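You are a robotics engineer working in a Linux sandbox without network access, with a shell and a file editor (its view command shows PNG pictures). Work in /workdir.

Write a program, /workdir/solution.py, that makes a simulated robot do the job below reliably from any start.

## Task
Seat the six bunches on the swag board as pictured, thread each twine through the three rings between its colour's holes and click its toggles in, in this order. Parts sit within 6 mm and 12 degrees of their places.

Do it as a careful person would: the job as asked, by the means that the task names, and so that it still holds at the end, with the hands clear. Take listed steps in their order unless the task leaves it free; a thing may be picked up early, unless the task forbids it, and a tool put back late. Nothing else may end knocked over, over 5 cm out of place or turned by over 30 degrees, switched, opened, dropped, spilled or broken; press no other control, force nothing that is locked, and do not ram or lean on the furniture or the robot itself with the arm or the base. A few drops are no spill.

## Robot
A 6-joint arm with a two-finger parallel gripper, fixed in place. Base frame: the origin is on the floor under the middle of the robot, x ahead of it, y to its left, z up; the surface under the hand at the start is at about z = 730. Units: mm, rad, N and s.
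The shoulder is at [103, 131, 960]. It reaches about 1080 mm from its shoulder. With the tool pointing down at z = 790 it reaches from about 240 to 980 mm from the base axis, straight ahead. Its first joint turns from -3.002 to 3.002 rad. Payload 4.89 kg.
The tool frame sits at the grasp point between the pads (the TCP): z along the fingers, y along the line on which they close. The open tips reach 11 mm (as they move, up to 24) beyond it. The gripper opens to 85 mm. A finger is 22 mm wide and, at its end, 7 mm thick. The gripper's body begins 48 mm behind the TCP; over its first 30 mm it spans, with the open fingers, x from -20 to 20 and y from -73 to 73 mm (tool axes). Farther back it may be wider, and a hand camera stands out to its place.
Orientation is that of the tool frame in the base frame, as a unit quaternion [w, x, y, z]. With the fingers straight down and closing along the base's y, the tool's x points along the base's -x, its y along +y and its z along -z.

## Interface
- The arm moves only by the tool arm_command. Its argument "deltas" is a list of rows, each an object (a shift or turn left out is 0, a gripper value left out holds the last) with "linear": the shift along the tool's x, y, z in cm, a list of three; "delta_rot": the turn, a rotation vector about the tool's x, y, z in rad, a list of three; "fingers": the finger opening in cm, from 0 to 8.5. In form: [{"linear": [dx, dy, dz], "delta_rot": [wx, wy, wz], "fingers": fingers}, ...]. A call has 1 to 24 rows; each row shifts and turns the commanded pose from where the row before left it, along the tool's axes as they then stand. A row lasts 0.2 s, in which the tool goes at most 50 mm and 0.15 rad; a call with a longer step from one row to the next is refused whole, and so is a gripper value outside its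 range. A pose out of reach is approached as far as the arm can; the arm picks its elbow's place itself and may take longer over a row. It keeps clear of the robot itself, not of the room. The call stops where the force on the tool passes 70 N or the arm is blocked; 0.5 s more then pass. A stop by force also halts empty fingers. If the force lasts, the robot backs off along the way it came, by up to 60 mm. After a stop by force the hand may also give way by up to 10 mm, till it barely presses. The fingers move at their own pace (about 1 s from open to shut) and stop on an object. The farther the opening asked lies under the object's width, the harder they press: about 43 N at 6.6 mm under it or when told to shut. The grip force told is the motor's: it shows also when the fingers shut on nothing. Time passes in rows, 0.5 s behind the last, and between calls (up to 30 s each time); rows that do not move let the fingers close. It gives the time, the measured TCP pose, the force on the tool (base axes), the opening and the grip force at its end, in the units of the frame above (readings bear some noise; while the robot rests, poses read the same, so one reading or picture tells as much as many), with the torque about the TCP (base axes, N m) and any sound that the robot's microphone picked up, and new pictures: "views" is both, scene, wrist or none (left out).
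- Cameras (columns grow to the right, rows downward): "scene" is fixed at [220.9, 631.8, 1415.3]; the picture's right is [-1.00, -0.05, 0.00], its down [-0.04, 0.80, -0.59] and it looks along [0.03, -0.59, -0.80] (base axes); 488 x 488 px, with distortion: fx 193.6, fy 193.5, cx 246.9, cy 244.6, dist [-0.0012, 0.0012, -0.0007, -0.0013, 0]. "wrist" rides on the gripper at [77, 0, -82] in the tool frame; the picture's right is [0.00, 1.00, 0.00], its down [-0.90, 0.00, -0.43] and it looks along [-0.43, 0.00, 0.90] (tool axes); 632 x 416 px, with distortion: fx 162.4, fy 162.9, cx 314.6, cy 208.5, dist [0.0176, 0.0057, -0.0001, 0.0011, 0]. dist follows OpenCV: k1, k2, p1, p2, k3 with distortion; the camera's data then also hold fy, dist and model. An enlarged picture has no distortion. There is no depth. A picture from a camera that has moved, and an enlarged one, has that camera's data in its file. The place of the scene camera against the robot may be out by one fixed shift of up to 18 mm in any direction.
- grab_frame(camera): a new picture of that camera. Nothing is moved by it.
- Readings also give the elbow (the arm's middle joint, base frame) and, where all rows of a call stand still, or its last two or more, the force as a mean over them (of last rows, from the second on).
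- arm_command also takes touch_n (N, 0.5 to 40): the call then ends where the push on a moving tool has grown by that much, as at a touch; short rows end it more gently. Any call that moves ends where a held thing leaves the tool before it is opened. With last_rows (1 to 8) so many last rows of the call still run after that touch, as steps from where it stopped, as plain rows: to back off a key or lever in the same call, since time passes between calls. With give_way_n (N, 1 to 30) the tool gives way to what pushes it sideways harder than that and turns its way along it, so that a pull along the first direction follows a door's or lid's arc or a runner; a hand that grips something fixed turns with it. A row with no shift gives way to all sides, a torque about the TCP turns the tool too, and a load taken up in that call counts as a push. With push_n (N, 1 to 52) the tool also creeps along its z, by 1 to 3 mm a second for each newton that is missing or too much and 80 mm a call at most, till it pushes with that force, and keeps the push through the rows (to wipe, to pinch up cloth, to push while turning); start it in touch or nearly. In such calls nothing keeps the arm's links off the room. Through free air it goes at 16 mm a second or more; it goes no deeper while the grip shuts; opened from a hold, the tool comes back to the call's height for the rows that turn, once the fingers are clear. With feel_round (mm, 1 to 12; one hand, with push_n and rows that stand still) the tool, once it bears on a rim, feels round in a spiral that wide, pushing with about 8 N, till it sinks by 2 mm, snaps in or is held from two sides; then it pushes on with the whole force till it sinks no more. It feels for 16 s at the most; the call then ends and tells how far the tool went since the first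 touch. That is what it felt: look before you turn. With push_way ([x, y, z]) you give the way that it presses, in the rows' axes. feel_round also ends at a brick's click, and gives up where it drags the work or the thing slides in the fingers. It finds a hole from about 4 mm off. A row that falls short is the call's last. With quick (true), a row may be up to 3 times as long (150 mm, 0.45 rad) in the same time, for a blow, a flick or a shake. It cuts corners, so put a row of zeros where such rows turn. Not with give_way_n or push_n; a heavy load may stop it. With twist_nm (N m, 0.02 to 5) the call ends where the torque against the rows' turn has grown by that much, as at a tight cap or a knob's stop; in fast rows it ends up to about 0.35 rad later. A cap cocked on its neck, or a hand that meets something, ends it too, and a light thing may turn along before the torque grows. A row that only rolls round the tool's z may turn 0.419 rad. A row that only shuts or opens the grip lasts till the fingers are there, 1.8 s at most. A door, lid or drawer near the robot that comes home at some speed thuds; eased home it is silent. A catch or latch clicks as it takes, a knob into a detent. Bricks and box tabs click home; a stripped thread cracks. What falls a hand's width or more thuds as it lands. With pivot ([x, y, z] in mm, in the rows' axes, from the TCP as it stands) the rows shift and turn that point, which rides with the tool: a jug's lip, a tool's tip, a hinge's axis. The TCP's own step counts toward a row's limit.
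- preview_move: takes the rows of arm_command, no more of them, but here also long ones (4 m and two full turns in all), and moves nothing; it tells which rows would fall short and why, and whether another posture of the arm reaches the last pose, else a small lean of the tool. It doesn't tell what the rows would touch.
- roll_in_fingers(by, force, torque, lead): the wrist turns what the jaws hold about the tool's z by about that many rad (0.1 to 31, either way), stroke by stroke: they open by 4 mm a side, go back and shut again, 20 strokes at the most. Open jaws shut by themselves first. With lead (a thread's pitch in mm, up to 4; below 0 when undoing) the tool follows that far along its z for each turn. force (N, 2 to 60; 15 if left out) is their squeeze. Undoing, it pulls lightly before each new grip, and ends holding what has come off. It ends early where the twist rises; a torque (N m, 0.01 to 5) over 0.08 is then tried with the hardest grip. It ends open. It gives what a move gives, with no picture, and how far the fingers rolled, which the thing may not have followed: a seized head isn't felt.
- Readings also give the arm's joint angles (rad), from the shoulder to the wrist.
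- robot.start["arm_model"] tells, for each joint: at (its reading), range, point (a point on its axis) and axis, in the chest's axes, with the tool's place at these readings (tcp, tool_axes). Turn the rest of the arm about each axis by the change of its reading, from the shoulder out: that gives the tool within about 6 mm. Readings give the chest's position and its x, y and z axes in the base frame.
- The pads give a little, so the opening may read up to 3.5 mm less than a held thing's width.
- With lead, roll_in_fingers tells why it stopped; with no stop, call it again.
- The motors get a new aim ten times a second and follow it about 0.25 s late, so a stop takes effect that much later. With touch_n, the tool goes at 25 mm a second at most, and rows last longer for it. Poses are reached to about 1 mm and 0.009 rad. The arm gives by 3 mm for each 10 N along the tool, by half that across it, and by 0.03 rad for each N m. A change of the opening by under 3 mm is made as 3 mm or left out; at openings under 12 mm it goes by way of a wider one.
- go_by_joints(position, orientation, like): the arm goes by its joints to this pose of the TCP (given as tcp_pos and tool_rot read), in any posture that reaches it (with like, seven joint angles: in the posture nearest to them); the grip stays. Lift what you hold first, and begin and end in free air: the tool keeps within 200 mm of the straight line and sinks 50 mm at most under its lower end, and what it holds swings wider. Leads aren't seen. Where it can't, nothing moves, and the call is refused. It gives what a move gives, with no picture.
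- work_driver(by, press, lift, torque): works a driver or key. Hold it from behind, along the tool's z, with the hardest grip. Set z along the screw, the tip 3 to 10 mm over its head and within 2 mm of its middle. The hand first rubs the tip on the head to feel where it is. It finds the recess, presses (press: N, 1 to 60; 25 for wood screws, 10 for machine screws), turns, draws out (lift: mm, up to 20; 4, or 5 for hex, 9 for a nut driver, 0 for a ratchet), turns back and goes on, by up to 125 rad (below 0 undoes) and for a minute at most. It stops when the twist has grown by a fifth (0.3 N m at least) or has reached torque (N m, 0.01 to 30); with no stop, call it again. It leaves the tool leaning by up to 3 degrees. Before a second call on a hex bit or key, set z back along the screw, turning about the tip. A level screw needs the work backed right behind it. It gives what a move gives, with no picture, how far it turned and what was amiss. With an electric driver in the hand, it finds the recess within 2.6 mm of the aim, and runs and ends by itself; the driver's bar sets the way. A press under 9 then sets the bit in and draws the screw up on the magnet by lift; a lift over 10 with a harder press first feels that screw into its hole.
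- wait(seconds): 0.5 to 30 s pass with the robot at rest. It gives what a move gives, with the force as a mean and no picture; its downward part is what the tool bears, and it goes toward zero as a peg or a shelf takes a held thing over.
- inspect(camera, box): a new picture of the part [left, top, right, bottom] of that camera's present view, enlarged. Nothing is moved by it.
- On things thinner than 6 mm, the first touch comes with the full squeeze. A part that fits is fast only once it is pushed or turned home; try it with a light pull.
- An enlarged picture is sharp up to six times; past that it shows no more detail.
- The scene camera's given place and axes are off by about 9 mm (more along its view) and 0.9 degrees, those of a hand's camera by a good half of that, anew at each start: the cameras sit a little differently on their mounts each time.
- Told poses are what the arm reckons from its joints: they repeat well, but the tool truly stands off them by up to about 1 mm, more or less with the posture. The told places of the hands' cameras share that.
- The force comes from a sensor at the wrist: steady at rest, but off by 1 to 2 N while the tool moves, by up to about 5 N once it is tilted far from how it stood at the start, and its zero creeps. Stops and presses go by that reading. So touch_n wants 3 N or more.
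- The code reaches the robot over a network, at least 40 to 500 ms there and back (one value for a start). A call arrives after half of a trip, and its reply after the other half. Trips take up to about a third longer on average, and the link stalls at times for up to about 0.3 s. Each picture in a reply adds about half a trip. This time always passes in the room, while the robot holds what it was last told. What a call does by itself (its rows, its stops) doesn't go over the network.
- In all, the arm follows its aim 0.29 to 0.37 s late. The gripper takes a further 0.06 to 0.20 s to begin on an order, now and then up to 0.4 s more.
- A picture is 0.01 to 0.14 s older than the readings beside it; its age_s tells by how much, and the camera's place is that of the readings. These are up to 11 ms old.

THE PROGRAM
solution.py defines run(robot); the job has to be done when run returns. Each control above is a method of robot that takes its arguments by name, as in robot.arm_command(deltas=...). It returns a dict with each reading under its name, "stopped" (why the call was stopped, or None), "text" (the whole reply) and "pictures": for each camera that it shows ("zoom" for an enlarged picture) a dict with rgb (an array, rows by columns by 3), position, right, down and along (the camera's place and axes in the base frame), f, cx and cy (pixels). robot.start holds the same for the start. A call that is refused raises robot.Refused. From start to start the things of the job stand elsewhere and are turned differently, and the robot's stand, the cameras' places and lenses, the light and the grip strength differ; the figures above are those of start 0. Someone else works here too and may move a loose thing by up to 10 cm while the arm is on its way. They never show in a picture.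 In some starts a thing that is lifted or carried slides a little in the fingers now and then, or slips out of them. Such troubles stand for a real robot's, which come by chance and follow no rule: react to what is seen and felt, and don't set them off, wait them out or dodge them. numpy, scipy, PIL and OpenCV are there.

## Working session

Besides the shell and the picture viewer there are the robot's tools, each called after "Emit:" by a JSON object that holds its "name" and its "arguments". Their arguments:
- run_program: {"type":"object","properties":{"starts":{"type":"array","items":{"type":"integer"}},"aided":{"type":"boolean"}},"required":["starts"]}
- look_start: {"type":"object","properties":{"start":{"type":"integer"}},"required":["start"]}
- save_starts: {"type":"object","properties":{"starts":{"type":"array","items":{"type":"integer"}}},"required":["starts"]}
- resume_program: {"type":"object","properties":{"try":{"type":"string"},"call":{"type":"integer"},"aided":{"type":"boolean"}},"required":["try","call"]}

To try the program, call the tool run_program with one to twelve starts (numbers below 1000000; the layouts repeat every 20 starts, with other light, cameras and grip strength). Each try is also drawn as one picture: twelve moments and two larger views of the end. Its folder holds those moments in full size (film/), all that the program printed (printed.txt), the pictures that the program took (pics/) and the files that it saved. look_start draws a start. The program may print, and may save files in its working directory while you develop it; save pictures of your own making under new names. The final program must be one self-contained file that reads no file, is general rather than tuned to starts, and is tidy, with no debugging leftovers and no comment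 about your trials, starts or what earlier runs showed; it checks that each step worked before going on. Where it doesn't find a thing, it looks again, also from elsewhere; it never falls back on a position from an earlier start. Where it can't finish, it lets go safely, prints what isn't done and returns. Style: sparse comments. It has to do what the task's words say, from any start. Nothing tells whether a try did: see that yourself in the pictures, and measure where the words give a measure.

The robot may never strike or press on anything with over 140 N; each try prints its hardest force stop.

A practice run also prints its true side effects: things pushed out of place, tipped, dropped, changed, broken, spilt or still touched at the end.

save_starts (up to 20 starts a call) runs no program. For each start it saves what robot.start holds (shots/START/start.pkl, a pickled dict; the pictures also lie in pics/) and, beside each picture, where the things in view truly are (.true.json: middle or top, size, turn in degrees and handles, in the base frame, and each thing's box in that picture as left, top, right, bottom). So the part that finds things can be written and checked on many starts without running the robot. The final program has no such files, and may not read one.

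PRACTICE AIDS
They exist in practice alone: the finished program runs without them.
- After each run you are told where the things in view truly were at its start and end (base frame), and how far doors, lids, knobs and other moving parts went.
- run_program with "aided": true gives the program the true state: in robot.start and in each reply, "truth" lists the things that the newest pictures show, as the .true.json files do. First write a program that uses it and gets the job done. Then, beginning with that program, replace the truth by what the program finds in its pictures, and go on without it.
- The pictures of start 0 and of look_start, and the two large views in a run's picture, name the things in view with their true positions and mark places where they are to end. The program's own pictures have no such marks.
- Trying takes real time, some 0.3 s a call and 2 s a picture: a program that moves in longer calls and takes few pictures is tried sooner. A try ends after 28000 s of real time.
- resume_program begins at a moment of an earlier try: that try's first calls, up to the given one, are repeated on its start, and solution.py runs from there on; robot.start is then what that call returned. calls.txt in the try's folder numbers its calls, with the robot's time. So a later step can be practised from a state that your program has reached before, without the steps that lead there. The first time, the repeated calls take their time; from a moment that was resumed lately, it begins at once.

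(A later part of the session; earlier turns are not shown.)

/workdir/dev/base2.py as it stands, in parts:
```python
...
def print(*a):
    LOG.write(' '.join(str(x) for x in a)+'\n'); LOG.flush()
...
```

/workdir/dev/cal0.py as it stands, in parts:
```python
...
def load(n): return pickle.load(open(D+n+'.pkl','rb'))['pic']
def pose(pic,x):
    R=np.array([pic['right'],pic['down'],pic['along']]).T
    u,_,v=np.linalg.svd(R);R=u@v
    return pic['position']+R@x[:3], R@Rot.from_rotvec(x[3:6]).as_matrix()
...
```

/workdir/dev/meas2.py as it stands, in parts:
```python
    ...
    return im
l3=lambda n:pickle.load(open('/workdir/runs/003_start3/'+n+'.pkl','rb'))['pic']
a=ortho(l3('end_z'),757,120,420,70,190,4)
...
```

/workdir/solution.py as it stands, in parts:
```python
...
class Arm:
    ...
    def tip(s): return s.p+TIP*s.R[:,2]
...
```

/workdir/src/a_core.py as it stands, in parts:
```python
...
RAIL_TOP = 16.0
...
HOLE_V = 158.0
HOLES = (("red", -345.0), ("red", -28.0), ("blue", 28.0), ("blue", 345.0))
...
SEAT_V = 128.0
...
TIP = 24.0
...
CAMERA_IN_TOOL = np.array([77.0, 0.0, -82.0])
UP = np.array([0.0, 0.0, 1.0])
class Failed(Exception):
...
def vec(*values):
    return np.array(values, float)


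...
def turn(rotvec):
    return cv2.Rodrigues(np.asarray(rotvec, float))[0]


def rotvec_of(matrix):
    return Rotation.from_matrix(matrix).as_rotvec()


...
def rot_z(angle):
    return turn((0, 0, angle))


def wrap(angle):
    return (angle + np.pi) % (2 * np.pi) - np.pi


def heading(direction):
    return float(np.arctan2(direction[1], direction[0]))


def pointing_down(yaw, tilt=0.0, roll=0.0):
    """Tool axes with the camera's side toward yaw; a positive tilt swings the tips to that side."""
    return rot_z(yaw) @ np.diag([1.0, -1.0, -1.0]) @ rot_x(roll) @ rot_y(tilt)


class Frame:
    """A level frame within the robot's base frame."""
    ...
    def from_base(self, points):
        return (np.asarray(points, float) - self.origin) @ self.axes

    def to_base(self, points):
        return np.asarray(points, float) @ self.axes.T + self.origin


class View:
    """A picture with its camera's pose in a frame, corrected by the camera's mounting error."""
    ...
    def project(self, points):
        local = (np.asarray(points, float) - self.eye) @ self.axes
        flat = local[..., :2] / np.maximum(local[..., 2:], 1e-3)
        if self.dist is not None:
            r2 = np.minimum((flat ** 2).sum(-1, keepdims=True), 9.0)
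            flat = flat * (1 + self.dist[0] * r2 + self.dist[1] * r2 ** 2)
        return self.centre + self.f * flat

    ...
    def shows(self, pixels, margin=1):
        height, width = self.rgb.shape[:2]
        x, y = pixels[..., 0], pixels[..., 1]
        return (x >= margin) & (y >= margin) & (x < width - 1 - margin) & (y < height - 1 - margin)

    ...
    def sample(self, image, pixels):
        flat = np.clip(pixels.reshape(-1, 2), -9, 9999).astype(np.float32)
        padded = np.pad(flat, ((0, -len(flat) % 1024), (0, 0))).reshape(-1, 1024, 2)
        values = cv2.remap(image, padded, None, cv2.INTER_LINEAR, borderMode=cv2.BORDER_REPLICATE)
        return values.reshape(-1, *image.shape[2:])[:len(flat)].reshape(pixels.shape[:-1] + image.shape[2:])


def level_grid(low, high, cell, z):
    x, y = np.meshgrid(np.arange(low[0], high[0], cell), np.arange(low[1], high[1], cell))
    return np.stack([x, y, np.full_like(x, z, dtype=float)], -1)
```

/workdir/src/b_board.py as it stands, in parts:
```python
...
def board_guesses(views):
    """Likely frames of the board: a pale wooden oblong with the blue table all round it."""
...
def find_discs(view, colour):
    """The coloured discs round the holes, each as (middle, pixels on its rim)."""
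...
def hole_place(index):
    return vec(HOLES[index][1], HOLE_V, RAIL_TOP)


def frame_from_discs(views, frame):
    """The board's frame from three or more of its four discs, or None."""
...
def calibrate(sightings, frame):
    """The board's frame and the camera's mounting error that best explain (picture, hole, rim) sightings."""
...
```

```bash
cd /workdir; df -h . | tail -1; cat > src/e_arm.py <<'EOF'
# ---------------------------------------------------------------- the arm

class Pose:
    """Where the middle of the shut fingertips is, and how the tool is turned (see pointing_down)."""

    def __init__(self, tip, yaw, tilt=0.0, roll=0.0):
        self.tip, self.angles = np.array(tip, float), vec(yaw, tilt, roll)
        self.axes = pointing_down(yaw, tilt, roll)
        self.tcp = self.tip - TIP * self.axes[:, 2]

    @classmethod
    def of(cls, tip, axes):
        yaw = heading(np.cross(UP, axes[:, 1]))
        rest = pointing_down(yaw).T @ axes
        return cls(tip, yaw, np.arctan2(rest[0, 2], rest[0, 0]), np.arctan2(rest[2, 1], rest[1, 1]))

    @classmethod
    def viewing(cls, target, distance, yaw, slant=0.0, tilt=0.0, roll=0.0):
        """The camera is that far from the target; a positive slant puts it toward the fingers in the picture."""
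        axes = pointing_down(yaw, tilt, roll)
        eye = target - distance * axes @ vec(-np.sin(slant), 0, np.cos(slant))
        return cls(eye + axes @ (TIP * UP - CAMERA_IN_TOOL), yaw, tilt, roll)

    def at(self, tip):
        return Pose(tip, *self.angles)

    def shifted(self, shift):
        return self.at(self.tip + shift)

    def at_height(self, z):
        return self.at(vec(self.tip[0], self.tip[1], z))

    def to_tool(self, points):
        return (points - self.tip) @ self.axes

    def from_tool(self, points):
        return self.tip + points @ self.axes.T


class Arm:
    def __init__(self, robot):
        self.robot, self.frame, self.mount = robot, Frame(), np.zeros(6)
        self.lens = robot.start["pictures"]["wrist"]
        self.shoulder = np.array(robot.start["arm_model"]["point"][0], float)
        self.read(robot.start)
        self.aim = self.pose
        self.sounds = ""

    def read(self, reply):
        self.reply = reply
        w, x, y, z = reply["tool_rot"]
        axes = self.frame.axes.T @ Rotation.from_quat([x, y, z, w]).as_matrix()
        self.pose = Pose.of(self.frame.from_base(reply["tcp_pos"]) + TIP * axes[:, 2], axes)
        self.force = np.array(reply["force"]) @ self.frame.axes
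        self.opening = reply["opening"]
        return reply

    def use_frame(self, frame):
        tip, (yaw, tilt, roll) = self.frame.to_base(self.aim.tip), self.aim.angles
        self.aim = Pose(frame.from_base(tip), yaw + self.frame.yaw - frame.yaw, tilt, roll)
        self.frame = frame
        self.read(self.reply)

    def easy_yaw(self, tip):
        """The tool's yaw at which the last joint is in the middle of its range."""
        x, y, _ = self.frame.to_base(tip) - self.shoulder
        return np.pi + np.arctan2(y, x) - np.arcsin(min(134 / np.hypot(x, y), 1)) - self.frame.yaw

    def twist(self, pose):
        return wrap(pose.angles[0] - self.easy_yaw(pose.tip))

    def path(self, start, goal, step, turn_step):
        change = goal.angles - start.angles
        change[0] = self.twist(goal) - self.twist(start) + wrap(self.easy_yaw(goal.tip) - self.easy_yaw(start.tip))
        way = np.linalg.norm(goal.tip - start.tip) + TIP * np.abs(change[1:]).sum()
        way += TIP * abs(change[0]) * max(np.abs(start.angles[1:]).sum(), np.abs(goal.angles[1:]).sum())
        count = int(np.ceil(max(way / step, np.abs(change).sum() / turn_step, 1)))
        return [Pose(start.tip + (goal.tip - start.tip) * share, *(start.angles + change * share))
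                for share in np.arange(1, count + 1) / count]

    def route(self, goals, step, turn_step):
        poses = [self.aim]
        for goal in goals:
            poses += self.path(poses[-1], goal, step, turn_step)
        return poses

    @staticmethod
    def rows(poses):
        return [{"linear": ((b.tcp - a.tcp) @ a.axes / 10).tolist(), "delta_rot": rotvec_of(a.axes.T @ b.axes).tolist()}
                for a, b in zip(poses, poses[1:])]

    def move(self, *goals, step=40.0, turn_step=0.14, fingers=None, **options):
        """Go through the goals; True if the tool got there without being stopped."""
        poses = self.route(goals, step, turn_step)
        rows = self.rows(poses) + ([] if options else [{}])
        if fingers is not None:
            rows[0]["fingers"] = fingers / 10
        for first in range(0, len(rows), 24):
            reply = self.read(self.robot.arm_command(deltas=rows[first:first + 24], **options))
            aim = poses[min(first + 24, len(poses) - 1)]
            off, tilted = self.pose.tip - aim.tip, rotvec_of(self.pose.axes @ aim.axes.T)
            if reply["stopped"] or np.linalg.norm(off) > 3.5 or np.linalg.norm(tilted) > 0.04:
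                self.aim = self.pose
                return False
        self.aim = Pose.of(aim.tip + 0.5 * off, turn(0.3 * tilted) @ aim.axes)
        return True

    def set_fingers(self, opening):
        self.read(self.robot.arm_command(deltas=[{"fingers": opening / 10}]))
        return self.opening

    def wait(self, seconds=0.5):
        return self.read(self.robot.wait(seconds=seconds))

    def camera(self):
        """A view without a picture, for where the hand camera now stands."""
        start = self.robot.start
        w, x, y, z = start["tool_rot"]
        change = self.frame.axes @ self.pose.axes @ Rotation.from_quat([x, y, z, w]).as_matrix().T
        moved = {name: change @ self.lens[name] for name in ("right", "down", "along")}
        moved["position"] = self.frame.to_base(self.pose.tcp) + change @ (self.lens["position"] - start["tcp_pos"])
        return View({**self.lens, **moved}, self.frame, self.mount)

    def look(self, points=None, margin=0.0):
        """The hand camera's picture, enlarged to the given points and a margin round them."""
        if points is None:
            return View(self.robot.grab_frame(camera="wrist")["pictures"]["wrist"], self.frame, self.mount)
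        points = np.atleast_2d(points)
        pixels = self.camera().project(np.vstack([points + margin * side for side in np.vstack([np.eye(3), -np.eye(3)])]))
        size = np.array(self.lens["rgb"].shape[1::-1], float)
        low, high = np.clip(pixels.min(0), 0, size), np.clip(pixels.max(0), 0, size)
        half = size / 2 * np.clip(((high - low) / size).max(), 1 / 6, 1)
        middle = np.clip((low + high) / 2, half, size - half)
        box = [int(round(value)) for value in (*(middle - half), *(middle + half))]
        return View(self.robot.inspect(camera="wrist", box=box)["pictures"]["zoom"], self.frame, self.mount)


EOF
cat > src/f_locate.py <<'EOF'
# ---------------------------------------------------------------- the job

TO_RAIL = np.pi / 2


def locate_board(arm):
    """Find the board, then measure it and the hand camera's mounting on the four discs."""
    views = [View(picture, Frame()) for picture in arm.robot.start["pictures"].values()]
    for attempt in range(4):
        for guess in board_guesses(views):
            arm.use_frame(guess)
            arm.move(Pose((40 * attempt, 0, 230 + 30 * attempt), TO_RAIL), fingers=30)
            ends = vec((-470, HOLE_V, RAIL_TOP), (0, HOLE_V, RAIL_TOP), (470, HOLE_V, RAIL_TOP))
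            frame = frame_from_discs([arm.look(ends[:2], 60), arm.look(ends[1:], 60)], guess)
            if frame is not None:
                arm.use_frame(frame)
                if measure_board(arm):
                    return
            views.append(View(arm.look().picture, Frame()))
        views.append(View(arm.robot.grab_frame(camera="scene")["pictures"]["scene"], Frame()))
    raise Failed("the swag board was not found")


def measure_board(arm):
    middle = vec(0, HOLE_V, RAIL_TOP)
    stations = [((1, 2), Pose.viewing(middle, 250, TO_RAIL)),
                ((0,), Pose.viewing(hole_place(0), 160, TO_RAIL)),
                ((1, 2), Pose.viewing(middle, 175, 0.15, 0.2, -0.45)),
                ((1, 2), Pose.viewing(middle, 150, TO_RAIL, -0.2)),
                ((1, 2), Pose.viewing(middle, 175, np.pi - 0.15, 0.2, -0.45)),
                ((3,), Pose.viewing(hole_place(3), 160, TO_RAIL))]
    sightings = []
    for holes, station in stations:
        arm.move(station)
        view = arm.look([hole_place(hole) for hole in holes], 28)
        for hole in holes:
            sightings += [(view.picture, hole, rim) for place, rim in find_discs(view, HOLES[hole][0])
                          if np.linalg.norm(place - hole_place(hole)) < 25]
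    if len(sightings) < 8 or not {0, 3} & {hole for _, hole, _ in sightings}:
        return False
    frame, mount, misfit = calibrate(sightings, arm.frame)
    if misfit > 0.6:
        return False
    arm.mount = mount
    arm.use_frame(frame)
    return True


EOF
cat > dev/hook.py <<'EOF'

# ======== development hooks ========
import pickle, time, os, sys, traceback
np.set_printoptions(suppress=True, precision=1, linewidth=200)
_LOG = open('log.txt', 'w')
def log(*a):
    _LOG.write(' '.join(str(x) for x in a) + '\n'); _LOG.flush()
class _Dev: arm=None; truth=[]; n=0; calls=0
def _who():
    return '/'.join(f.name for f in traceback.extract_stack()[:-2] if f.name not in ('<module>','run','_run','<listcomp>','<lambda>') and f.filename==_who.__code__.co_filename)[-60:]
def things(word=''):
    a=_Dev.arm
    return [(t['name'].replace('ringed ','').replace(' bunch',''), a.frame.from_base(t['centre']), None if 'yaw' not in t else round(float(np.degrees(wrap(np.radians(t['yaw'])-a.frame.yaw)))), t.get('tilt')) for t in _Dev.truth if word in t['name']]
class _Proxy:
    def __init__(s, r): s._r=r; s.start=r.start; s.Refused=r.Refused
    def __getattr__(s, k):
        def f(**kw):
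            rep=getattr(s._r,k)(**kw); _Dev.calls+=1
            if rep.get('truth') is not None and rep.get('pictures'): _Dev.truth=rep['truth']
            extra=[l for l in rep['text'].split('\n') if 'sound' in l or 'heard' in l]
            if extra: log('   SOUND',extra)
            return rep
        return f
def _wrap():
    init,move,look,setf=Arm.__init__,Arm.move,Arm.look,Arm.set_fingers
    def _init(s,r): _Dev.arm=s; init(s,r)
    def _move(s,*g,**k):
        ok=move(s,*g,**k); e=s.pose.tip-g[-1].tip
        log(f'#{_Dev.calls} move',g[-1].tip,np.round(np.degrees(g[-1].angles)),'err',e,'F',s.force,'o',s.opening,'' if ok else 'STOP '+str(s.reply['stopped'])[:70],s.reply['t'])
        return ok
    def _setf(s,o):
        r=setf(s,o); log(f'#{_Dev.calls} fingers',o,r,s.reply['grasp_force'],'F',s.force); return r
    def _look(s,*a,**k):
        v=look(s,*a,**k); _Dev.n+=1; v.n=_Dev.n
        pic={a:b for a,b in v.picture.items() if a!='rgb'}
        cv2.imwrite(f'v{v.n:03d}.jpg',v.rgb[:,:,::-1],[cv2.IMWRITE_JPEG_QUALITY,97,cv2.IMWRITE_JPEG_SAMPLING_FACTOR,cv2.IMWRITE_JPEG_SAMPLING_FACTOR_444])
        pickle.dump(dict(pic=pic,origin=s.frame.origin,yaw=s.frame.yaw,mount=s.mount,tip=s.pose.tip,angles=s.pose.angles,opening=s.opening,truth=things(),who=_who(),tag=getattr(_Dev,'tag','')),open(f'v{v.n:03d}.pkl','wb'))
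        log(f'#{_Dev.calls} look v{v.n:03d}',_who()); return v
    Arm.__init__,Arm.move,Arm.look,Arm.set_fingers=_init,_move,_look,_setf
_wrap()
EOF
cat > dev/e5.py <<'EOF'
def run(robot):
    arm=Arm(_Proxy(robot)); locate_board(arm)
    log('FRAME',arm.frame.origin.round(2).tolist(),np.degrees(arm.frame.yaw),arm.mount.round(4).tolist())
    dst=dict(willow=-275,bud=-185,berry=-95,fern=95,heather=185,eucalyptus=275)
    def ring(n):
        t=things(n)
        log('   T',t)
        if not t: return None
        _,p,y,tl=t[0]; y=np.radians(y+90)
        return p+51.8*vec(np.cos(y),np.sin(y),0),y,tl
    for n in ('fern','bud','eucalyptus','willow','heather','berry'):
      for attempt in range(2):
        _Dev.tag=n+' survey'
        arm.move(Pose((0,-40,230),TO_RAIL),fingers=30); arm.look(vec((-340,-170,0),(340,-170,0),(340,150,0),(-340,150,0)),20)
        r=ring(n)
        if r is None: break
        p,y,tl=r
        _Dev.tag=n+' above'
        flip=abs(arm.twist(Pose(p,y)))>2.3
        arm.move(Pose.viewing(p-30*vec(np.cos(y),np.sin(y),0),170,y+np.pi*flip,0.1)); arm.look(p-30*vec(np.cos(y),np.sin(y),0),70)
        r=ring(n)
        if r is None: continue
        p,y,tl=r
        g=Pose(p+2*UP,y+np.pi*flip)
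        _Dev.tag=n+' pre'
        arm.move(g.shifted(45*UP)); arm.look(p,50); r=ring(n)
        if r is None or np.linalg.norm(r[0]-p)>4: continue
        arm.move(g,step=20); arm.set_fingers(0); _Dev.tag=n+' held'; arm.look(p,30); ring(n)
        if arm.opening<3: arm.move(g.shifted(45*UP),fingers=30); continue
        arm.move(g.shifted(42*UP),step=20); _Dev.tag=n+' lifted'; arm.look(arm.pose.tip,30); ring(n)
        s=Pose((dst[n],SEAT_V,20.2),TO_RAIL+np.pi*flip)
        if flip and abs(arm.twist(s))>2.95: log('TWIST',arm.twist(s))
        arm.move(s.shifted(42*UP)); _Dev.tag=n+' carried'; arm.look(arm.pose.tip,30); ring(n)
        if arm.opening<3: arm.move(s.shifted(45*UP),fingers=30); arm.look(); ring(n); continue
        arm.move(s.shifted(20*UP)); arm.move(s.shifted(-2*UP),step=4,touch_n=5); arm.set_fingers(20); arm.move(s.shifted(45*UP),step=20)
        _Dev.tag=n+' seated'; arm.look(s.tip,50); ring(n)
        break
    _Dev.tag='end'
    arm.move(Pose((0,-40,230),TO_RAIL),fingers=30); arm.look(vec((-400,-170,0),(400,-170,0),(400,150,0),(-400,150,0)),20); log(things())
EOF
cat src/a_core.py src/b_board.py src/e_arm.py src/f_locate.py dev/hook.py dev/e5.py > solution.py
```

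```text
/dev/vda        252G  1.6G   80G   2% /
```

Emit:
{"name": "run_program", "arguments": {"starts": [0,1,2,16,18,10], "aided": true}}

```text
start 0: the program ran to its end; ended at 192 s after 140 calls; force stops 0; side effects: none; picture: runs/008_start0/film.png
truly, at the start (base frame, mm): ringed willow bunch middle [539.0, -366.0, 759.0], turned 45.0 degrees; ringed bud bunch middle [688.0, -218.0, 759.0], turned 45.0 degrees; ringed berry bunch middle [391.0, -515.0, 759.0], turned 45.0 degrees; ringed fern bunch middle [762.0, -143.0, 759.0], turned 45.0 degrees; ringed heather bunch middle [465.0, -440.0, 759.0], turned 45.0 degrees; ringed eucalyptus bunch middle [614.0, -292.0, 759.0], turned 45.0 degrees; red twine middle [251.0, -520.0, 743.0]; blue twine middle [767.0, -3.0, 743.0]; blue toggle middle [881.0, -86.0, 747.0], turned 45.0 degrees; blue toggle middle [850.0, -117.0, 747.0], turned 45.0 degrees; swag board middle [509.0, -262.0, 743.0], turned 45.0 degrees
truly, at the end (base frame, mm): ringed willow bunch middle [260.0, -401.0, 759.0], turned 45.0 degrees; ringed bud bunch middle [324.0, -338.0, 759.0], turned 45.0 degrees; ringed berry bunch middle [386.0, -273.0, 759.0], turned 45.0 degrees; ringed fern bunch middle [522.0, -140.0, 759.0], turned 45.0 degrees; ringed heather bunch middle [584.0, -76.0, 759.0], turned 45.0 degrees; ringed eucalyptus bunch middle [649.0, -13.0, 759.0], turned 45.0 degrees; red twine middle [251.0, -520.0, 743.0]; red toggle middle [333.0, -633.0, 747.0], turned 45.0 degrees; red toggle middle [364.0, -602.0, 747.0], turned 45.0 degrees; blue twine middle [767.0, -3.0, 743.0]; blue toggle middle [881.0, -86.0, 747.0], turned 45.0 degrees; blue toggle middle [850.0, -117.0, 747.0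], turned 45.0 degrees; swag board middle [509.0, -262.0, 743.0], turned 45.0 degrees; swag leaflet middle [809.0, -485.0, 863.0], turned -146.0 degrees

start 1: the program ran to its end; ended at 152 s after 125 calls; force stops 0; side effects: none; picture: runs/008_start1/film.png
truly, at the start (base frame, mm): ringed willow bunch middle [610.0, -508.0, 759.0], turned 45.0 degrees; ringed bud bunch middle [759.0, -359.0, 759.0], turned 45.0 degrees; ringed berry bunch middle [462.0, -656.0, 759.0], turned 45.0 degrees; ringed fern bunch middle [833.0, -285.0, 759.0], turned 45.0 degrees; ringed heather bunch middle [536.0, -582.0, 759.0], turned 45.0 degrees; ringed eucalyptus bunch middle [684.0, -433.0, 759.0], turned 45.0 degrees; red twine middle [322.0, -661.0, 743.0]; red toggle middle [404.0, -775.0, 747.0], turned 45.0 degrees; red toggle middle [435.0, -744.0, 747.0], turned 45.0 degrees; blue twine middle [838.0, -145.0, 743.0]; blue toggle middle [951.0, -227.0, 747.0], turned 45.0 degrees; blue toggle middle [920.0, -258.0, 747.0], turned 45.0 degrees
truly, at the end (base frame, mm): ringed willow bunch middle [333.0, -544.0, 759.0], turned 45.0 degrees; ringed bud bunch middle [395.0, -479.0, 759.0], turned 45.0 degrees; ringed berry bunch middle [459.0, -415.0, 759.0], turned 45.0 degrees; ringed fern bunch middle [594.0, -281.0, 759.0], turned 45.0 degrees; ringed heather bunch middle [657.0, -218.0, 759.0], turned 45.0 degrees; ringed eucalyptus bunch middle [722.0, -155.0, 759.0], turned 45.0 degrees; red twine middle [322.0, -661.0, 743.0]; red toggle middle [404.0, -775.0, 747.0], turned 45.0 degrees; red toggle middle [435.0, -744.0, 747.0], turned 45.0 degrees; blue twine middle [838.0, -145.0, 743.0]; blue toggle middle [951.0, -227.0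, 747.0], turned 45.0 degrees; blue toggle middle [920.0, -258.0, 747.0], turned 45.0 degrees; swag board middle [580.0, -403.0, 743.0], turned 45.0 degrees; swag leaflet middle [948.0, -596.0, 863.0], turned -129.0 degrees

start 2: the program ran to its end; ended at 147 s after 125 calls; force stops 0; side effects: none; picture: runs/008_start2/film.png
truly, at the start (base frame, mm): ringed willow bunch middle [433.0, -472.0, 759.0], turned 45.0 degrees; ringed bud bunch middle [582.0, -324.0, 759.0], turned 45.0 degrees; ringed berry bunch middle [285.0, -621.0, 759.0], turned 45.0 degrees; ringed fern bunch middle [656.0, -249.0, 759.0], turned 45.0 degrees; ringed heather bunch middle [359.0, -546.0, 759.0], turned 45.0 degrees; ringed eucalyptus bunch middle [508.0, -398.0, 759.0], turned 45.0 degrees; red twine middle [145.0, -626.0, 743.0]; red toggle middle [227.0, -739.0, 747.0], turned 45.0 degrees; red toggle middle [258.0, -708.0, 747.0], turned 45.0 degrees; blue twine middle [661.0, -110.0, 743.0]; blue toggle middle [775.0, -192.0, 747.0], turned 45.0 degrees; blue toggle middle [743.0, -223.0, 747.0], turned 45.0 degrees; swag board middle [403.0, -368.0, 743.0], turned 45.0 degrees; swag leaflet middle [736.0, -586.0, 863.0], turned -144.0 degrees
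truly, at the end (base frame, mm): ringed willow bunch middle [154.0, -508.0, 759.0], turned 45.0 degrees; ringed bud bunch middle [217.0, -443.0, 759.0], turned 45.0 degrees; ringed berry bunch middle [280.0, -379.0, 759.0], turned 45.0 degrees; ringed fern bunch middle [415.0, -246.0, 759.0], turned 45.0 degrees; ringed heather bunch middle [478.0, -182.0, 759.0], turned 45.0 degrees; ringed eucalyptus bunch middle [541.0, -117.0, 759.0], turned 45.0 degrees; red twine middle [145.0, -626.0, 743.0]; red toggle middle [227.0, -739.0, 747.0], turned 45.0 degrees; red toggle middle [258.0, -708.0, 747.0], turned 45.0 degrees; blue twine middle [661.0, -110.0, 743.0]; blue toggle middle [775.0, -192.0, 747.0], turned 45.0 degrees; blue toggle middle [743.0, -223.0, 747.0], turned 45.0 degrees; swag board middle [403.0, -368.0, 743.0], turned 45.0 degrees; swag leaflet middle [736.0, -586.0, 863.0], turned -144.0 degrees

start 16: the program ran to its end; ended at 197 s after 126 calls; force stops 0; side effects: none; picture: runs/008_start16/film.png
truly, at the start (base frame, mm): ringed willow bunch middle [575.0, -401.0, 759.0], turned 45.0 degrees; ringed bud bunch middle [723.0, -253.0, 759.0], turned 45.0 degrees; ringed berry bunch middle [464.0, -579.0, 759.0], turned -125.0 degrees; ringed fern bunch middle [797.0, -179.0, 759.0], turned 45.0 degrees; ringed heather bunch middle [500.0, -476.0, 759.0], turned 45.0 degrees; ringed eucalyptus bunch middle [649.0, -327.0, 759.0], turned 45.0 degrees; red twine middle [286.0, -555.0, 743.0]; red toggle middle [369.0, -668.0, 747.0], turned 45.0 degrees; red toggle middle [400.0, -637.0, 747.0], turned 45.0 degrees; blue twine middle [802.0, -39.0, 743.0]; blue toggle middle [916.0, -121.0, 747.0], turned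 45.0 degrees; blue toggle middle [885.0, -152.0, 747.0], turned 45.0 degrees; swag board middle [544.0, -297.0, 743.0], turned 45.0 degrees
truly, at the end (base frame, mm): ringed willow bunch middle [294.0, -436.0, 759.0], turned 45.0 degrees; ringed bud bunch middle [359.0, -373.0, 759.0], turned 45.0 degrees; ringed berry bunch middle [423.0, -310.0, 759.0], turned 45.0 degrees; ringed fern bunch middle [557.0, -175.0, 759.0], turned 45.0 degrees; ringed heather bunch middle [620.0, -110.0, 759.0], turned 45.0 degrees; ringed eucalyptus bunch middle [685.0, -47.0, 759.0], turned 45.0 degrees; red twine middle [286.0, -555.0, 743.0]; red toggle middle [369.0, -669.0, 747.0], turned 45.0 degrees; red toggle middle [400.0, -637.0, 747.0], turned 45.0 degrees; blue twine middle [802.0, -39.0, 743.0]; blue toggle middle [916.0, -121.0, 747.0], turned 45.0 degrees; blue toggle middle [885.0, -152.0, 747.0], turned 45.0 degrees; swag board middle [544.0, -297.0, 743.0], turned 45.0 degrees; swag leaflet middle [776.0, -659.0, 863.0], turned -132.0 degrees

start 18: the program ran to its end; ended at 175 s after 125 calls; force stops 0; side effects: none; picture: runs/008_start18/film.png
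truly, at the start (base frame, mm): ringed willow bunch middle [539.0, -437.0, 759.0], turned 45.0 degrees; ringed bud bunch middle [688.0, -288.0, 759.0], turned 45.0 degrees; ringed berry bunch middle [391.0, -585.0, 759.0], turned 45.0 degrees; ringed fern bunch middle [823.0, -248.0, 759.0], turned -135.0 degrees; ringed heather bunch middle [465.0, -511.0, 759.0], turned 45.0 degrees; ringed eucalyptus bunch middle [614.0, -363.0, 759.0], turned 45.0 degrees; red twine middle [251.0, -590.0, 743.0]; red toggle middle [333.0, -704.0, 747.0], turned 45.0 degrees; red toggle middle [364.0, -673.0, 747.0], turned 45.0 degrees; blue twine middle [767.0, -74.0, 743.0]; blue toggle middle [881.0, -157.0, 747.0], turned 45.0 degrees; blue toggle middle [850.0, -188.0, 747.0], turned 45.0 degrees
truly, at the end (base frame, mm): ringed willow bunch middle [259.0, -472.0, 759.0], turned 45.0 degrees; ringed bud bunch middle [323.0, -409.0, 759.0], turned 45.0 degrees; ringed berry bunch middle [386.0, -345.0, 759.0], turned 45.0 degrees; ringed fern bunch middle [522.0, -211.0, 759.0], turned 45.0 degrees; ringed heather bunch middle [585.0, -147.0, 759.0], turned 45.0 degrees; ringed eucalyptus bunch middle [648.0, -83.0, 759.0], turned 45.0 degrees; red twine middle [251.0, -590.0, 743.0]; red toggle middle [333.0, -704.0, 747.0], turned 45.0 degrees; red toggle middle [364.0, -673.0, 747.0], turned 45.0 degrees; blue twine middle [767.0, -74.0, 743.0]; blue toggle middle [881.0, -157.0, 747.0], turned 45.0 degrees; blue toggle middle [850.0, -188.0, 747.0], turned 45.0 degrees; swag board middle [509.0, -332.0, 743.0], turned 45.0 degrees; swag leaflet middle [712.0, -656.0, 863.0], turned -128.0 degrees

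start 10: the program ran to its end; ended at 184 s after 125 calls; force stops 0; side effects: none; picture: runs/008_start10/film.png
truly, at the start (base frame, mm): ringed willow bunch middle [590.0, 72.0, 759.0], turned 90.0 degrees; ringed bud bunch middle [590.0, 282.0, 759.0], turned 90.0 degrees; ringed berry bunch middle [590.0, -138.0, 759.0], turned 90.0 degrees; ringed fern bunch middle [590.0, 388.0, 759.0], turned 90.0 degrees; ringed heather bunch middle [590.0, -32.0, 759.0], turned 90.0 degrees; ringed eucalyptus bunch middle [590.0, 178.0, 759.0], turned 90.0 degrees; red twine middle [495.0, -240.0, 743.0]; red toggle middle [633.0, -262.0, 747.0], turned 90.0 degrees; red toggle middle [633.0, -218.0, 747.0], turned 90.0 degrees; blue twine middle [495.0, 490.0, 743.0]; blue toggle middle [633.0, 512.0, 747.0], turned 90.0 degrees; blue toggle middle [633.0, 468.0, 747.0], turned 90.0 degrees; swag board middle [495.0, 125.0, 743.0], turned 90.0 degrees; swag leaflet middle [868.0, 55.0, 863.0], turned -91.0 degrees
truly, at the end (base frame, mm): ringed willow bunch middle [418.0, -150.0, 759.0], turned 90.0 degrees; ringed bud bunch middle [419.0, -60.0, 759.0], turned 90.0 degrees; ringed berry bunch middle [419.0, 31.0, 759.0], turned 90.0 degrees; ringed fern bunch middle [418.0, 220.0, 759.0], turned 90.0 degrees; ringed heather bunch middle [418.0, 311.0, 759.0], turned 90.0 degrees; ringed eucalyptus bunch middle [418.0, 400.0, 759.0], turned 90.0 degrees; red twine middle [495.0, -240.0, 743.0]; red toggle middle [633.0, -262.0, 747.0], turned 90.0 degrees; red toggle middle [633.0, -218.0, 747.0], turned 90.0 degrees; blue twine middle [495.0, 490.0, 743.0]; blue toggle middle [633.0, 512.0, 747.0], turned 90.0 degrees; blue toggle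 middle [633.0, 468.0, 747.0], turned 90.0 degrees; swag board middle [495.0, 125.0, 743.0], turned 90.0 degrees; swag leaflet middle [868.0, 55.0, 863.0], turned -91.0 degrees
```

```bash
cd /workdir/runs; ls; grep -h -E "FRAME|SOUND|TWIST" */log.txt; grep STOP */log.txt | grep -v "force on the tool changed" | cut -c1-220 | head -20
```

```text
002_start1
003_start3
004_start3
005_start3
006_start3
008_start0
008_start1
008_start10
008_start16
008_start18
008_start2
FRAME [507.78, -261.15, 741.3] 44.94633480350438 [-1.1509, -0.1984, 2.0579, -0.0079, 0.0087, 0.007]
FRAME [580.3, -402.87, 741.14] 44.98295205460896 [0.9874, -2.7603, 3.1139, 0.0107, -0.0043, 0.0029]
FRAME [494.52, 125.54, 741.19] 89.97499888654444 [-3.0387, 0.1549, 2.5562, -0.0036, 0.0016, 0.0017]
FRAME [542.79, -295.83, 741.3] 44.93160962199118 [-2.8298, 4.6148, 7.0013, 0.0011, -0.0013, -0.0108]
FRAME [507.58, -331.56, 740.91] 44.989442236493154 [-4.3738, 3.7318, -15.5005, 0.0069, -0.0091, -0.0004]
TWIST 3.0415186181631615
FRAME [401.5, -366.25, 741.15] 45.03435728181631 [-0.4767, 3.2036, 3.109, -0.0031, -0.0016, -0.0008]
008_start0/log.txt:#25 move [263.4 -44.2  61.7] [90.  0.  0.] err [ 0.4 -0.2 -1.1] F [-0.1  0.2 -0.6] o 0.0 STOP stopped in row 4: the held thing left the tool; the commanded pose is  40.5
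```

```bash
cd /workdir/runs; sed -n 16,52p 008_start0/log.txt | cut -c1-150; for d in 008_*; do echo $d; grep "   T" $d/log.txt | sed -e 's/   T \[(//' -e 's/array(//' -e 's/[])(\[]//g' -e "s/'//g" | awk -F, '{printf "%s%s,%s,%s,%s,%s |", ($1!=p?"\n"$1:""),$2+0,$3+0,$4+0,$5+0,$6+0; p=$1}' | cut -c1-220 ; echo; done | head -30
```

```text
FRAME [507.78, -261.15, 741.3] 44.94633480350438 [-1.1509, -0.1984, 2.0579, -0.0079, 0.0087, 0.007]
#16 move [  0. -40. 230.] [90.  0.  0.] err [ 1.3 -1.   0.6] F [-0.1 -0.3 -0.1] o 30.5  29.5
#17 look v009 
   T [('fern', array([263.4, -96. ,  17.7]), 0, 0)]
#18 move [ 263.4 -134.2   80.8] [90.  0.  0.] err [-0.6  0.1 -0.6] F [-0.1 -0.1 -0.4] o 30.5  32.6
#19 look v010 
   T [('fern', array([263.4, -96. ,  17.7]), 0, 0)]
#20 move [263.4 -44.2  64.7] [90.  0.  0.] err [-1.   0.2 -0.1] F [-0.4 -0.7  0.4] o 30.5  34.7
#21 look v011 
   T [('fern', array([263.4, -96. ,  17.7]), 0, 0)]
#22 move [263.4 -44.2  19.7] [90.  0.  0.] err [ 0.4  0.1 -0.2] F [-0.1 -0.5 -0.2] o 30.5  36.8
#23 fingers 0 4.8 39.8 F [-0.4 -0.5  0. ]
#24 look v012 
   T [('fern', array([264.1, -96.7,  17.7]), 0, 0)]
#25 move [263.4 -44.2  61.7] [90.  0.  0.] err [ 0.4 -0.2 -1.1] F [-0.1  0.2 -0.6] o 0.0 STOP stopped in row 4: the held thing left the tool; the comm
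#26 look v013 
   T [('fern', array([263.4, -88.9,  17.7]), 0, 0)]
#27 move [ 95.  128.   62.2] [90.  0.  0.] err [-0.3 -0.7 -0.2] F [ 0.5 -0.2 -0.1] o 0.0  43.3
#28 look v014 
   T [('fern', array([263.4, -88.9,  17.7]), 0, 0)]
#29 move [ 95.  128.   65.2] [90.  0.  0.] err [ 0.6  0.2 -0.2] F [ 0.  -0.6 -0.3] o 30.0  45.0
#30 look v015 
   T [('fern', array([263.4, -88.9,  17.7]), 0, 0)]
#31 move [  0. -40. 230.] [90.  0.  0.] err [-0.6 -0.   0.6] F [ 0.3  0.1 -0.3] o 30.0  47.9
#32 look v016 
   T [('fern', array([263.4, -88.9,  17.7]), 0, 0)]
#33 move [ 263.4 -127.1   80.8] [90.  0.  0.] err [1.  0.7 0. ] F [-0.1 -0.4 -0.4] o 30.0  51.0
#34 look v017 
   T [('fern', array([263.4, -88.9,  17.7]), 0, 0)]
#35 move [263.4 -37.1  64.7] [90.  0.  0.] err [-0.1 -0.4  0.3] F [ 0.2 -0.4 -0.3] o 30.0  53.0
#36 look v018 
   T [('fern', array([263.4, -88.9,  17.7]), 0, 0)]
#37 move [263.4 -37.1  19.7] [90.  0.  0.] err [ 0.7  0.2 -0.1] F [-0.1 -0.2  0. ] o 30.0  55.2
#38 fingers 0 4.8 40.2 F [-0.4 -0.1  0.1]
#39 look v019 
   T [('fern', array([264.1, -89.6,  17.7]), 0, 0)]
#40 move [263.4 -37.1  61.7] [90.  0.  0.] err [-0.3 -0.1  0.2] F [ 0.4 -0.6 -0.7] o 4.8  59.0
008_start0

fern263.4,-96,17.7,0,0 |263.4,-96,17.7,0,0 |263.4,-96,17.7,0,0 |264.1,-96.7,17.7,0,0 |263.4,-88.9,17.7,0,0 |263.4,-88.9,17.7,0,0 |263.4,-88.9,17.7,0,0 |263.4,-88.9,17.7,0,0 |263.4,-88.9,17.7,0,0 |263.4,-88.9,17.7,0,0 |26
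bud158,-96.8,17.7,0,0 |158,-96.8,17.7,0,0 |158,-96.8,17.7,0,0 |158,-96.8,17.7,0,0 |158.7,-96.1,59.7,0,0 |-184.4,75.4,59.7,0,0 |-184.4,75.4,17.7,0,0 |
eucalyptus53.4,-96.9,17.7,0,0 |53.4,-96.9,17.7,0,0 |53.4,-96.9,17.7,0,0 |53.4,-96.9,17.7,0,0 |53.4,-96.9,59.7,0,0 |275.3,75.9,60.7,0,0 |275.3,75.9,17.7,0,0 |
willow-52,-96.3,17.7,0,0 |-52,-96.3,17.7,0,0 |-52,-96.3,17.7,0,0 |-51.3,-97,17.7,0,0 |-51.3,-97,59.7,0,0 |-274.2,76.1,59.7,0,0 |-274.2,76.1,17.7,0,0 |
heather-156.6,-96.4,17.7,0,0 |-156.6,-96.4,17.7,0,0 |-156.6,-96.4,17.7,0,0 |-155.2,-96.4,17.7,0,0 |-155.2,-96.4,59.7,0,0 |185.5,77.9,61.7,0,0 |184.7,77.2,17.7,0,0 |
berry-262,-97.2,17.7,0,0 |-262,-97.2,17.7,0,0 |-262,-97.2,17.7,0,0 |-261.3,-96.5,17.7,0,0 |-261.3,-96.5,59.7,0,0 |-94.6,77.6,60.7,0,1 |-94.6,77.6,17.7,0,0 |

008_start1

fern262.1,-95.3,17.9,0,0 |262.1,-95.3,17.9,0,0 |262.1,-95.3,17.9,0,0 |262.1,-95.3,17.9,0,0 |262.8,-94.6,59.9,0,0 |95.8,76.5,59.9,0,0 |95.8,76.5,17.9,0,0 |
bud157.4,-95.3,17.9,0,0 |157.4,-95.3,17.9,0,0 |157.4,-95.3,17.9,0,0 |157.4,-95.3,17.9,0,0 |157.4,-95.3,59.9,0,0 |-184.9,77.1,60.9,0,0 |-184.9,77.1,17.9,0,0 |
eucalyptus52.1,-94.6,17.9,0,0 |52.1,-94.6,17.9,0,0 |52.1,-94.6,17.9,0,0 |52.8,-95.3,17.9,0,0 |52.8,-95.3,59.9,0,0 |276.2,75.9,60.9,0,1 |275.4,75.2,17.9,0,0 |
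willow-53.3,-95.4,17.9,0,0 |-53.3,-95.4,17.9,0,0 |-53.3,-95.4,17.9,0,0 |-53.3,-95.4,17.9,0,0 |-53.3,-95.4,59.9,0,0 |-274,75.7,57.9,0,3 |-274.7,75,17.9,0,0 |
heather-158,-95.4,17.9,0,0 |-158,-95.4,17.9,0,0 |-158,-95.4,17.9,0,0 |-158,-95.4,17.9,0,0 |-157.3,-94.7,59.9,0,0 |184.2,75.8,59.9,0,0 |184.9,76.5,17.9,0,0 |
berry-262.6,-95.4,17.9,0,0 |-262.6,-95.4,17.9,0,0 |-262.6,-95.4,17.9,0,0 |-261.9,-94.7,17.9,0,0 |-261.9,-94.7,59.9,0,0 |-93.7,76.5,59.9,0,0 |-94.4,77.2,17.9,0,0 |

008_start10

fern262.5,-95.4,17.8,0,0 |262.5,-95.4,17.8,0,0 |262.5,-95.4,17.8,0,0 |262.5,-95.4,17.8,0,0 |263.5,-95.4,58.8,0,0 |95.4,76.6,59.8,0,0 |94.4,76.6,17.8,0,0 |
bud156.5,-95.4,17.8,0,0 |156.5,-95.4,17.8,0,0 |156.5,-95.4,17.8,0,0 |155.5,-95.4,17.8,0,0 |156.5,-95.4,60.8,0,0 |-185.6,73.4,59.8,0,0 |-185.6,75.4,17.8,0,0 |
eucalyptus52.5,-95.5,17.8,0,0 |52.5,-95.5,17.8,0,0 |52.5,-95.5,17.8,0,0 |52.5,-95.5,17.8,0,0 |52.5,-95.5,59.8,0,0 |274.4,76.6,59.8,0,0 |274.4,76.6,17.8,0,0 |
willow-53.5,-95.5,17.8,0,0 |-53.5,-95.5,17.8,0,0 |-53.5,-95.5,17.8,0,0 |-53.5,-95.5,17.8,0,0 |-53.5,-95.5,59.8,0,0 |-274.6,76.4,59.8,0,0 |-275.6,76.4,17.8,0,0 |
heather-157.5,-95.6,17.8,0,0 |-157.5,-95.6,17.8,0,0 |-157.5,-95.6,17.8,0,0 |-157.5,-95.6,17.8,0,0 |-157.5,-95.6,59.8,0,0 |185.4,77.6,59.8,0,0 |185.4,76.6,17.8,0,0 |
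berry-262.5,-95.6,17.8,0,0 |-262.5,-95.6,17.8,0,0 |-262.5,-95.6,17.8,0,0 |-262.5,-95.6,17.8,0,0 |-262.5,-95.6,59.8,0,0 |-94.6,76.5,60.8,0,0 |-94.6,75.5,17.8,0,0 |

008_start16

fern262.5,-96.8,17.7,0,0 |262.5,-96.8,17.7,0,0 |262.5,-96.8,17.7,0,0 |262.5,-96.8,17.7,0,0 |262.5,-96.8,59.7,0,0 |95.4,75.5,59.7,0,0 |95.4,75.5,17.7,0,0 |
```

```bash
cd /workdir; cat > dev/data.py <<'EOF'
import glob,pickle,os,time,sys
for f in sorted(glob.glob('/workdir/src/[a-e]_*.py')): exec(compile(open(f).read(),f,'exec'))
np.set_printoptions(suppress=True,precision=1,linewidth=200)
def loadv(f):
    d=pickle.load(open(f,'rb')); pic=dict(d['pic']); pic['rgb']=cv2.imread(f[:-3]+'jpg')[:,:,::-1].copy()
    v=View(pic,Frame(d['origin'],d['yaw']),d['mount']); v.d=d; v.name=f.split('/')[-2]+'/'+f.split('/')[-1][:-4]
    v.hand=Pose(d['tip'],*d['angles']); v.opening=d['opening']; return v
def select(pat,test):
    return [f for f in sorted(glob.glob('/workdir/runs/'+pat+'/v*.pkl')) if test(pickle.load(open(f,'rb')))]
def sheet(ims,cols,scale,out='a',names=None):
    ims=[np.ascontiguousarray(i if i.ndim==3 else np.dstack([i]*3)) for i in ims]
    H=max(j.shape[0] for j in ims);Wd=max(j.shape[1] for j in ims)
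    ims=[cv2.resize(cv2.copyMakeBorder(i,0,H-i.shape[0],0,Wd-i.shape[1],0),None,fx=scale,fy=scale,interpolation=cv2.INTER_AREA) for i in ims]
    if names:
        for n,i in zip(names,ims): cv2.putText(i,str(n),(3,12),0,0.4,(255,255,0),1,cv2.LINE_AA)
    while len(ims)%cols: ims.append(np.zeros_like(ims[0]))
    cv2.imwrite(f'/workdir/pics/{out}.png',np.vstack([np.hstack(ims[i:i+cols]) for i in range(0,len(ims),cols)])[:,:,::-1])
EOF
python3 - <<'EOF'
exec(open('/workdir/dev/data.py').read())
ims=[]
for s,n in ((0,'fern'),(1,'bud'),(16,'berry'),(18,'fern'),(10,'eucalyptus')):
    for t in ('survey','above','pre','seated'):
        v=loadv(select(f'008_start{s}',lambda d:d['tag']==n+' '+t)[0]); ims.append(v.rgb)
sheet(ims,4,0.6)
EOF
```

```text
(no output)
```

View /workdir/pics/a.png

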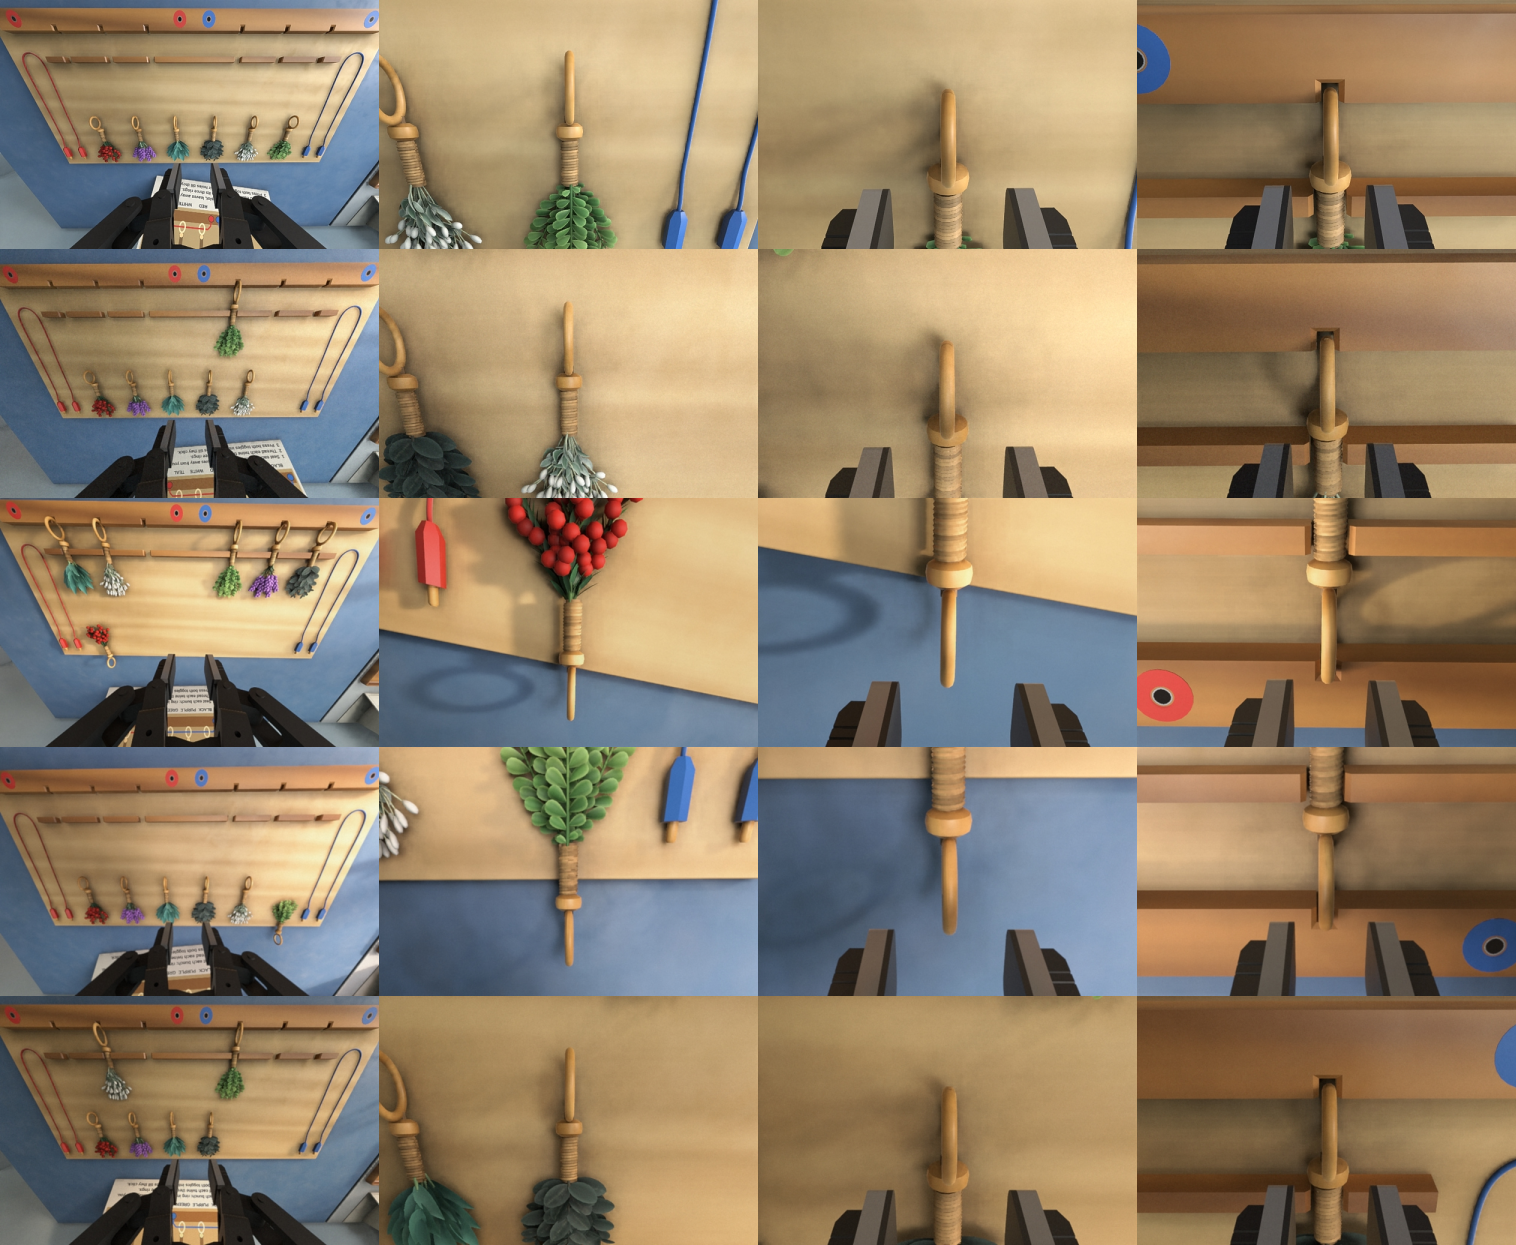

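```bash
cd /workdir; python3 - <<'EOF'
exec(open('/workdir/dev/data.py').read())
np.set_printoptions(precision=2)
# colour statistics of leaves relative to the board
import collections
st=collections.defaultdict(list); ims=[]
for f in select('008_*',lambda d:d['tag'].endswith('above')):
    v=loadv(f); n=v.d['tag'].split()[0]
    t=[t for t in v.d['truth'] if t[0]==n][0]; y=np.radians(t[2]+90); d=vec(np.cos(y),np.sin(y),0)
    g=level_grid((-60,-12),(-20,12),1,0)@rot_z(y).T+vec(*t[1][:2],14)
    L=v.sample(v.logs,v.project(g)).reshape(-1,3)
    G=level_grid((-400,-170),(400,80),3,0); px=v.project(G); B=v.sample(v.logs,px)[v.shows(px)]; b=np.median(B,0)
    F=lambda L:np.stack([L[...,1],L[...,0]-L[...,1],L[...,2]-L[...,1]],-1)
    st[n].append(np.r_[np.percentile(F(L-b),[20,50,80],axis=0).T.ravel(),F(b)])
    G=level_grid((-400,-260),(400,-195),3,-11); px=v.project(G); ok=v.shows(px)
    if ok.sum()>100: st['table'].append(np.r_[np.percentile(F(v.sample(v.logs,px)[ok]-b),[20,50,80],axis=0).T.ravel(),F(b)])
for n,r in st.items():
    r=np.array(r); print(n); print('  min',r.min(0)); print('  max',r.max(0))
EOF
```

```text
fern
  min [-0.58 -0.34 -0.18 -0.49 -0.43 -0.39 -0.33 -0.29 -0.24  4.99  0.1  -0.37]
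  max [-0.45 -0.17  0.02 -0.47 -0.41 -0.35 -0.28 -0.23 -0.19  5.19  0.19 -0.26]
bud
  min [-0.48 -0.23  0.02 -0.25 -0.18 -0.16  0.14  0.19  0.21  5.05  0.09 -0.36]
  max [-0.35 -0.09  0.18 -0.18 -0.14 -0.12  0.16  0.22  0.25  5.41  0.19 -0.27]
eucalyptus
  min [-0.98 -0.75 -0.63 -0.33 -0.3  -0.28  0.22  0.23  0.24  4.95  0.11 -0.38]
  max [-0.9  -0.71 -0.55 -0.3  -0.28 -0.25  0.25  0.27  0.28  5.32  0.2  -0.29]
willow
  min [-0.53 -0.33 -0.17 -0.67 -0.64 -0.6   0.19  0.21  0.22  4.88  0.1  -0.36]
  max [-0.4  -0.29 -0.11 -0.63 -0.6  -0.55  0.2   0.22  0.23  5.37  0.19 -0.27]
heather
  min [-1.37 -0.78 -0.53  0.16  0.19  0.24  0.74  0.84  0.91  4.83  0.11 -0.38]
  max [-1.18 -0.68 -0.35  0.19  0.22  0.31  0.83  0.87  0.95  5.21  0.2  -0.29]
berry
  min [-2.05 -1.53 -1.1   0.54  0.88  1.03  0.08  0.17  0.22  4.76  0.11 -0.4 ]
  max [-1.74 -1.34 -1.01  0.75  0.99  1.12  0.16  0.22  0.25  5.21  0.21 -0.31]
table
  min [-0.64 -0.41 -0.27 -0.42 -0.4  -0.38  0.42  0.45  0.47  5.14  0.18 -0.35]
  max [-0.56 -0.39 -0.07 -0.36 -0.34 -0.31  0.51  0.52  0.53  5.21  0.21 -0.27]
```

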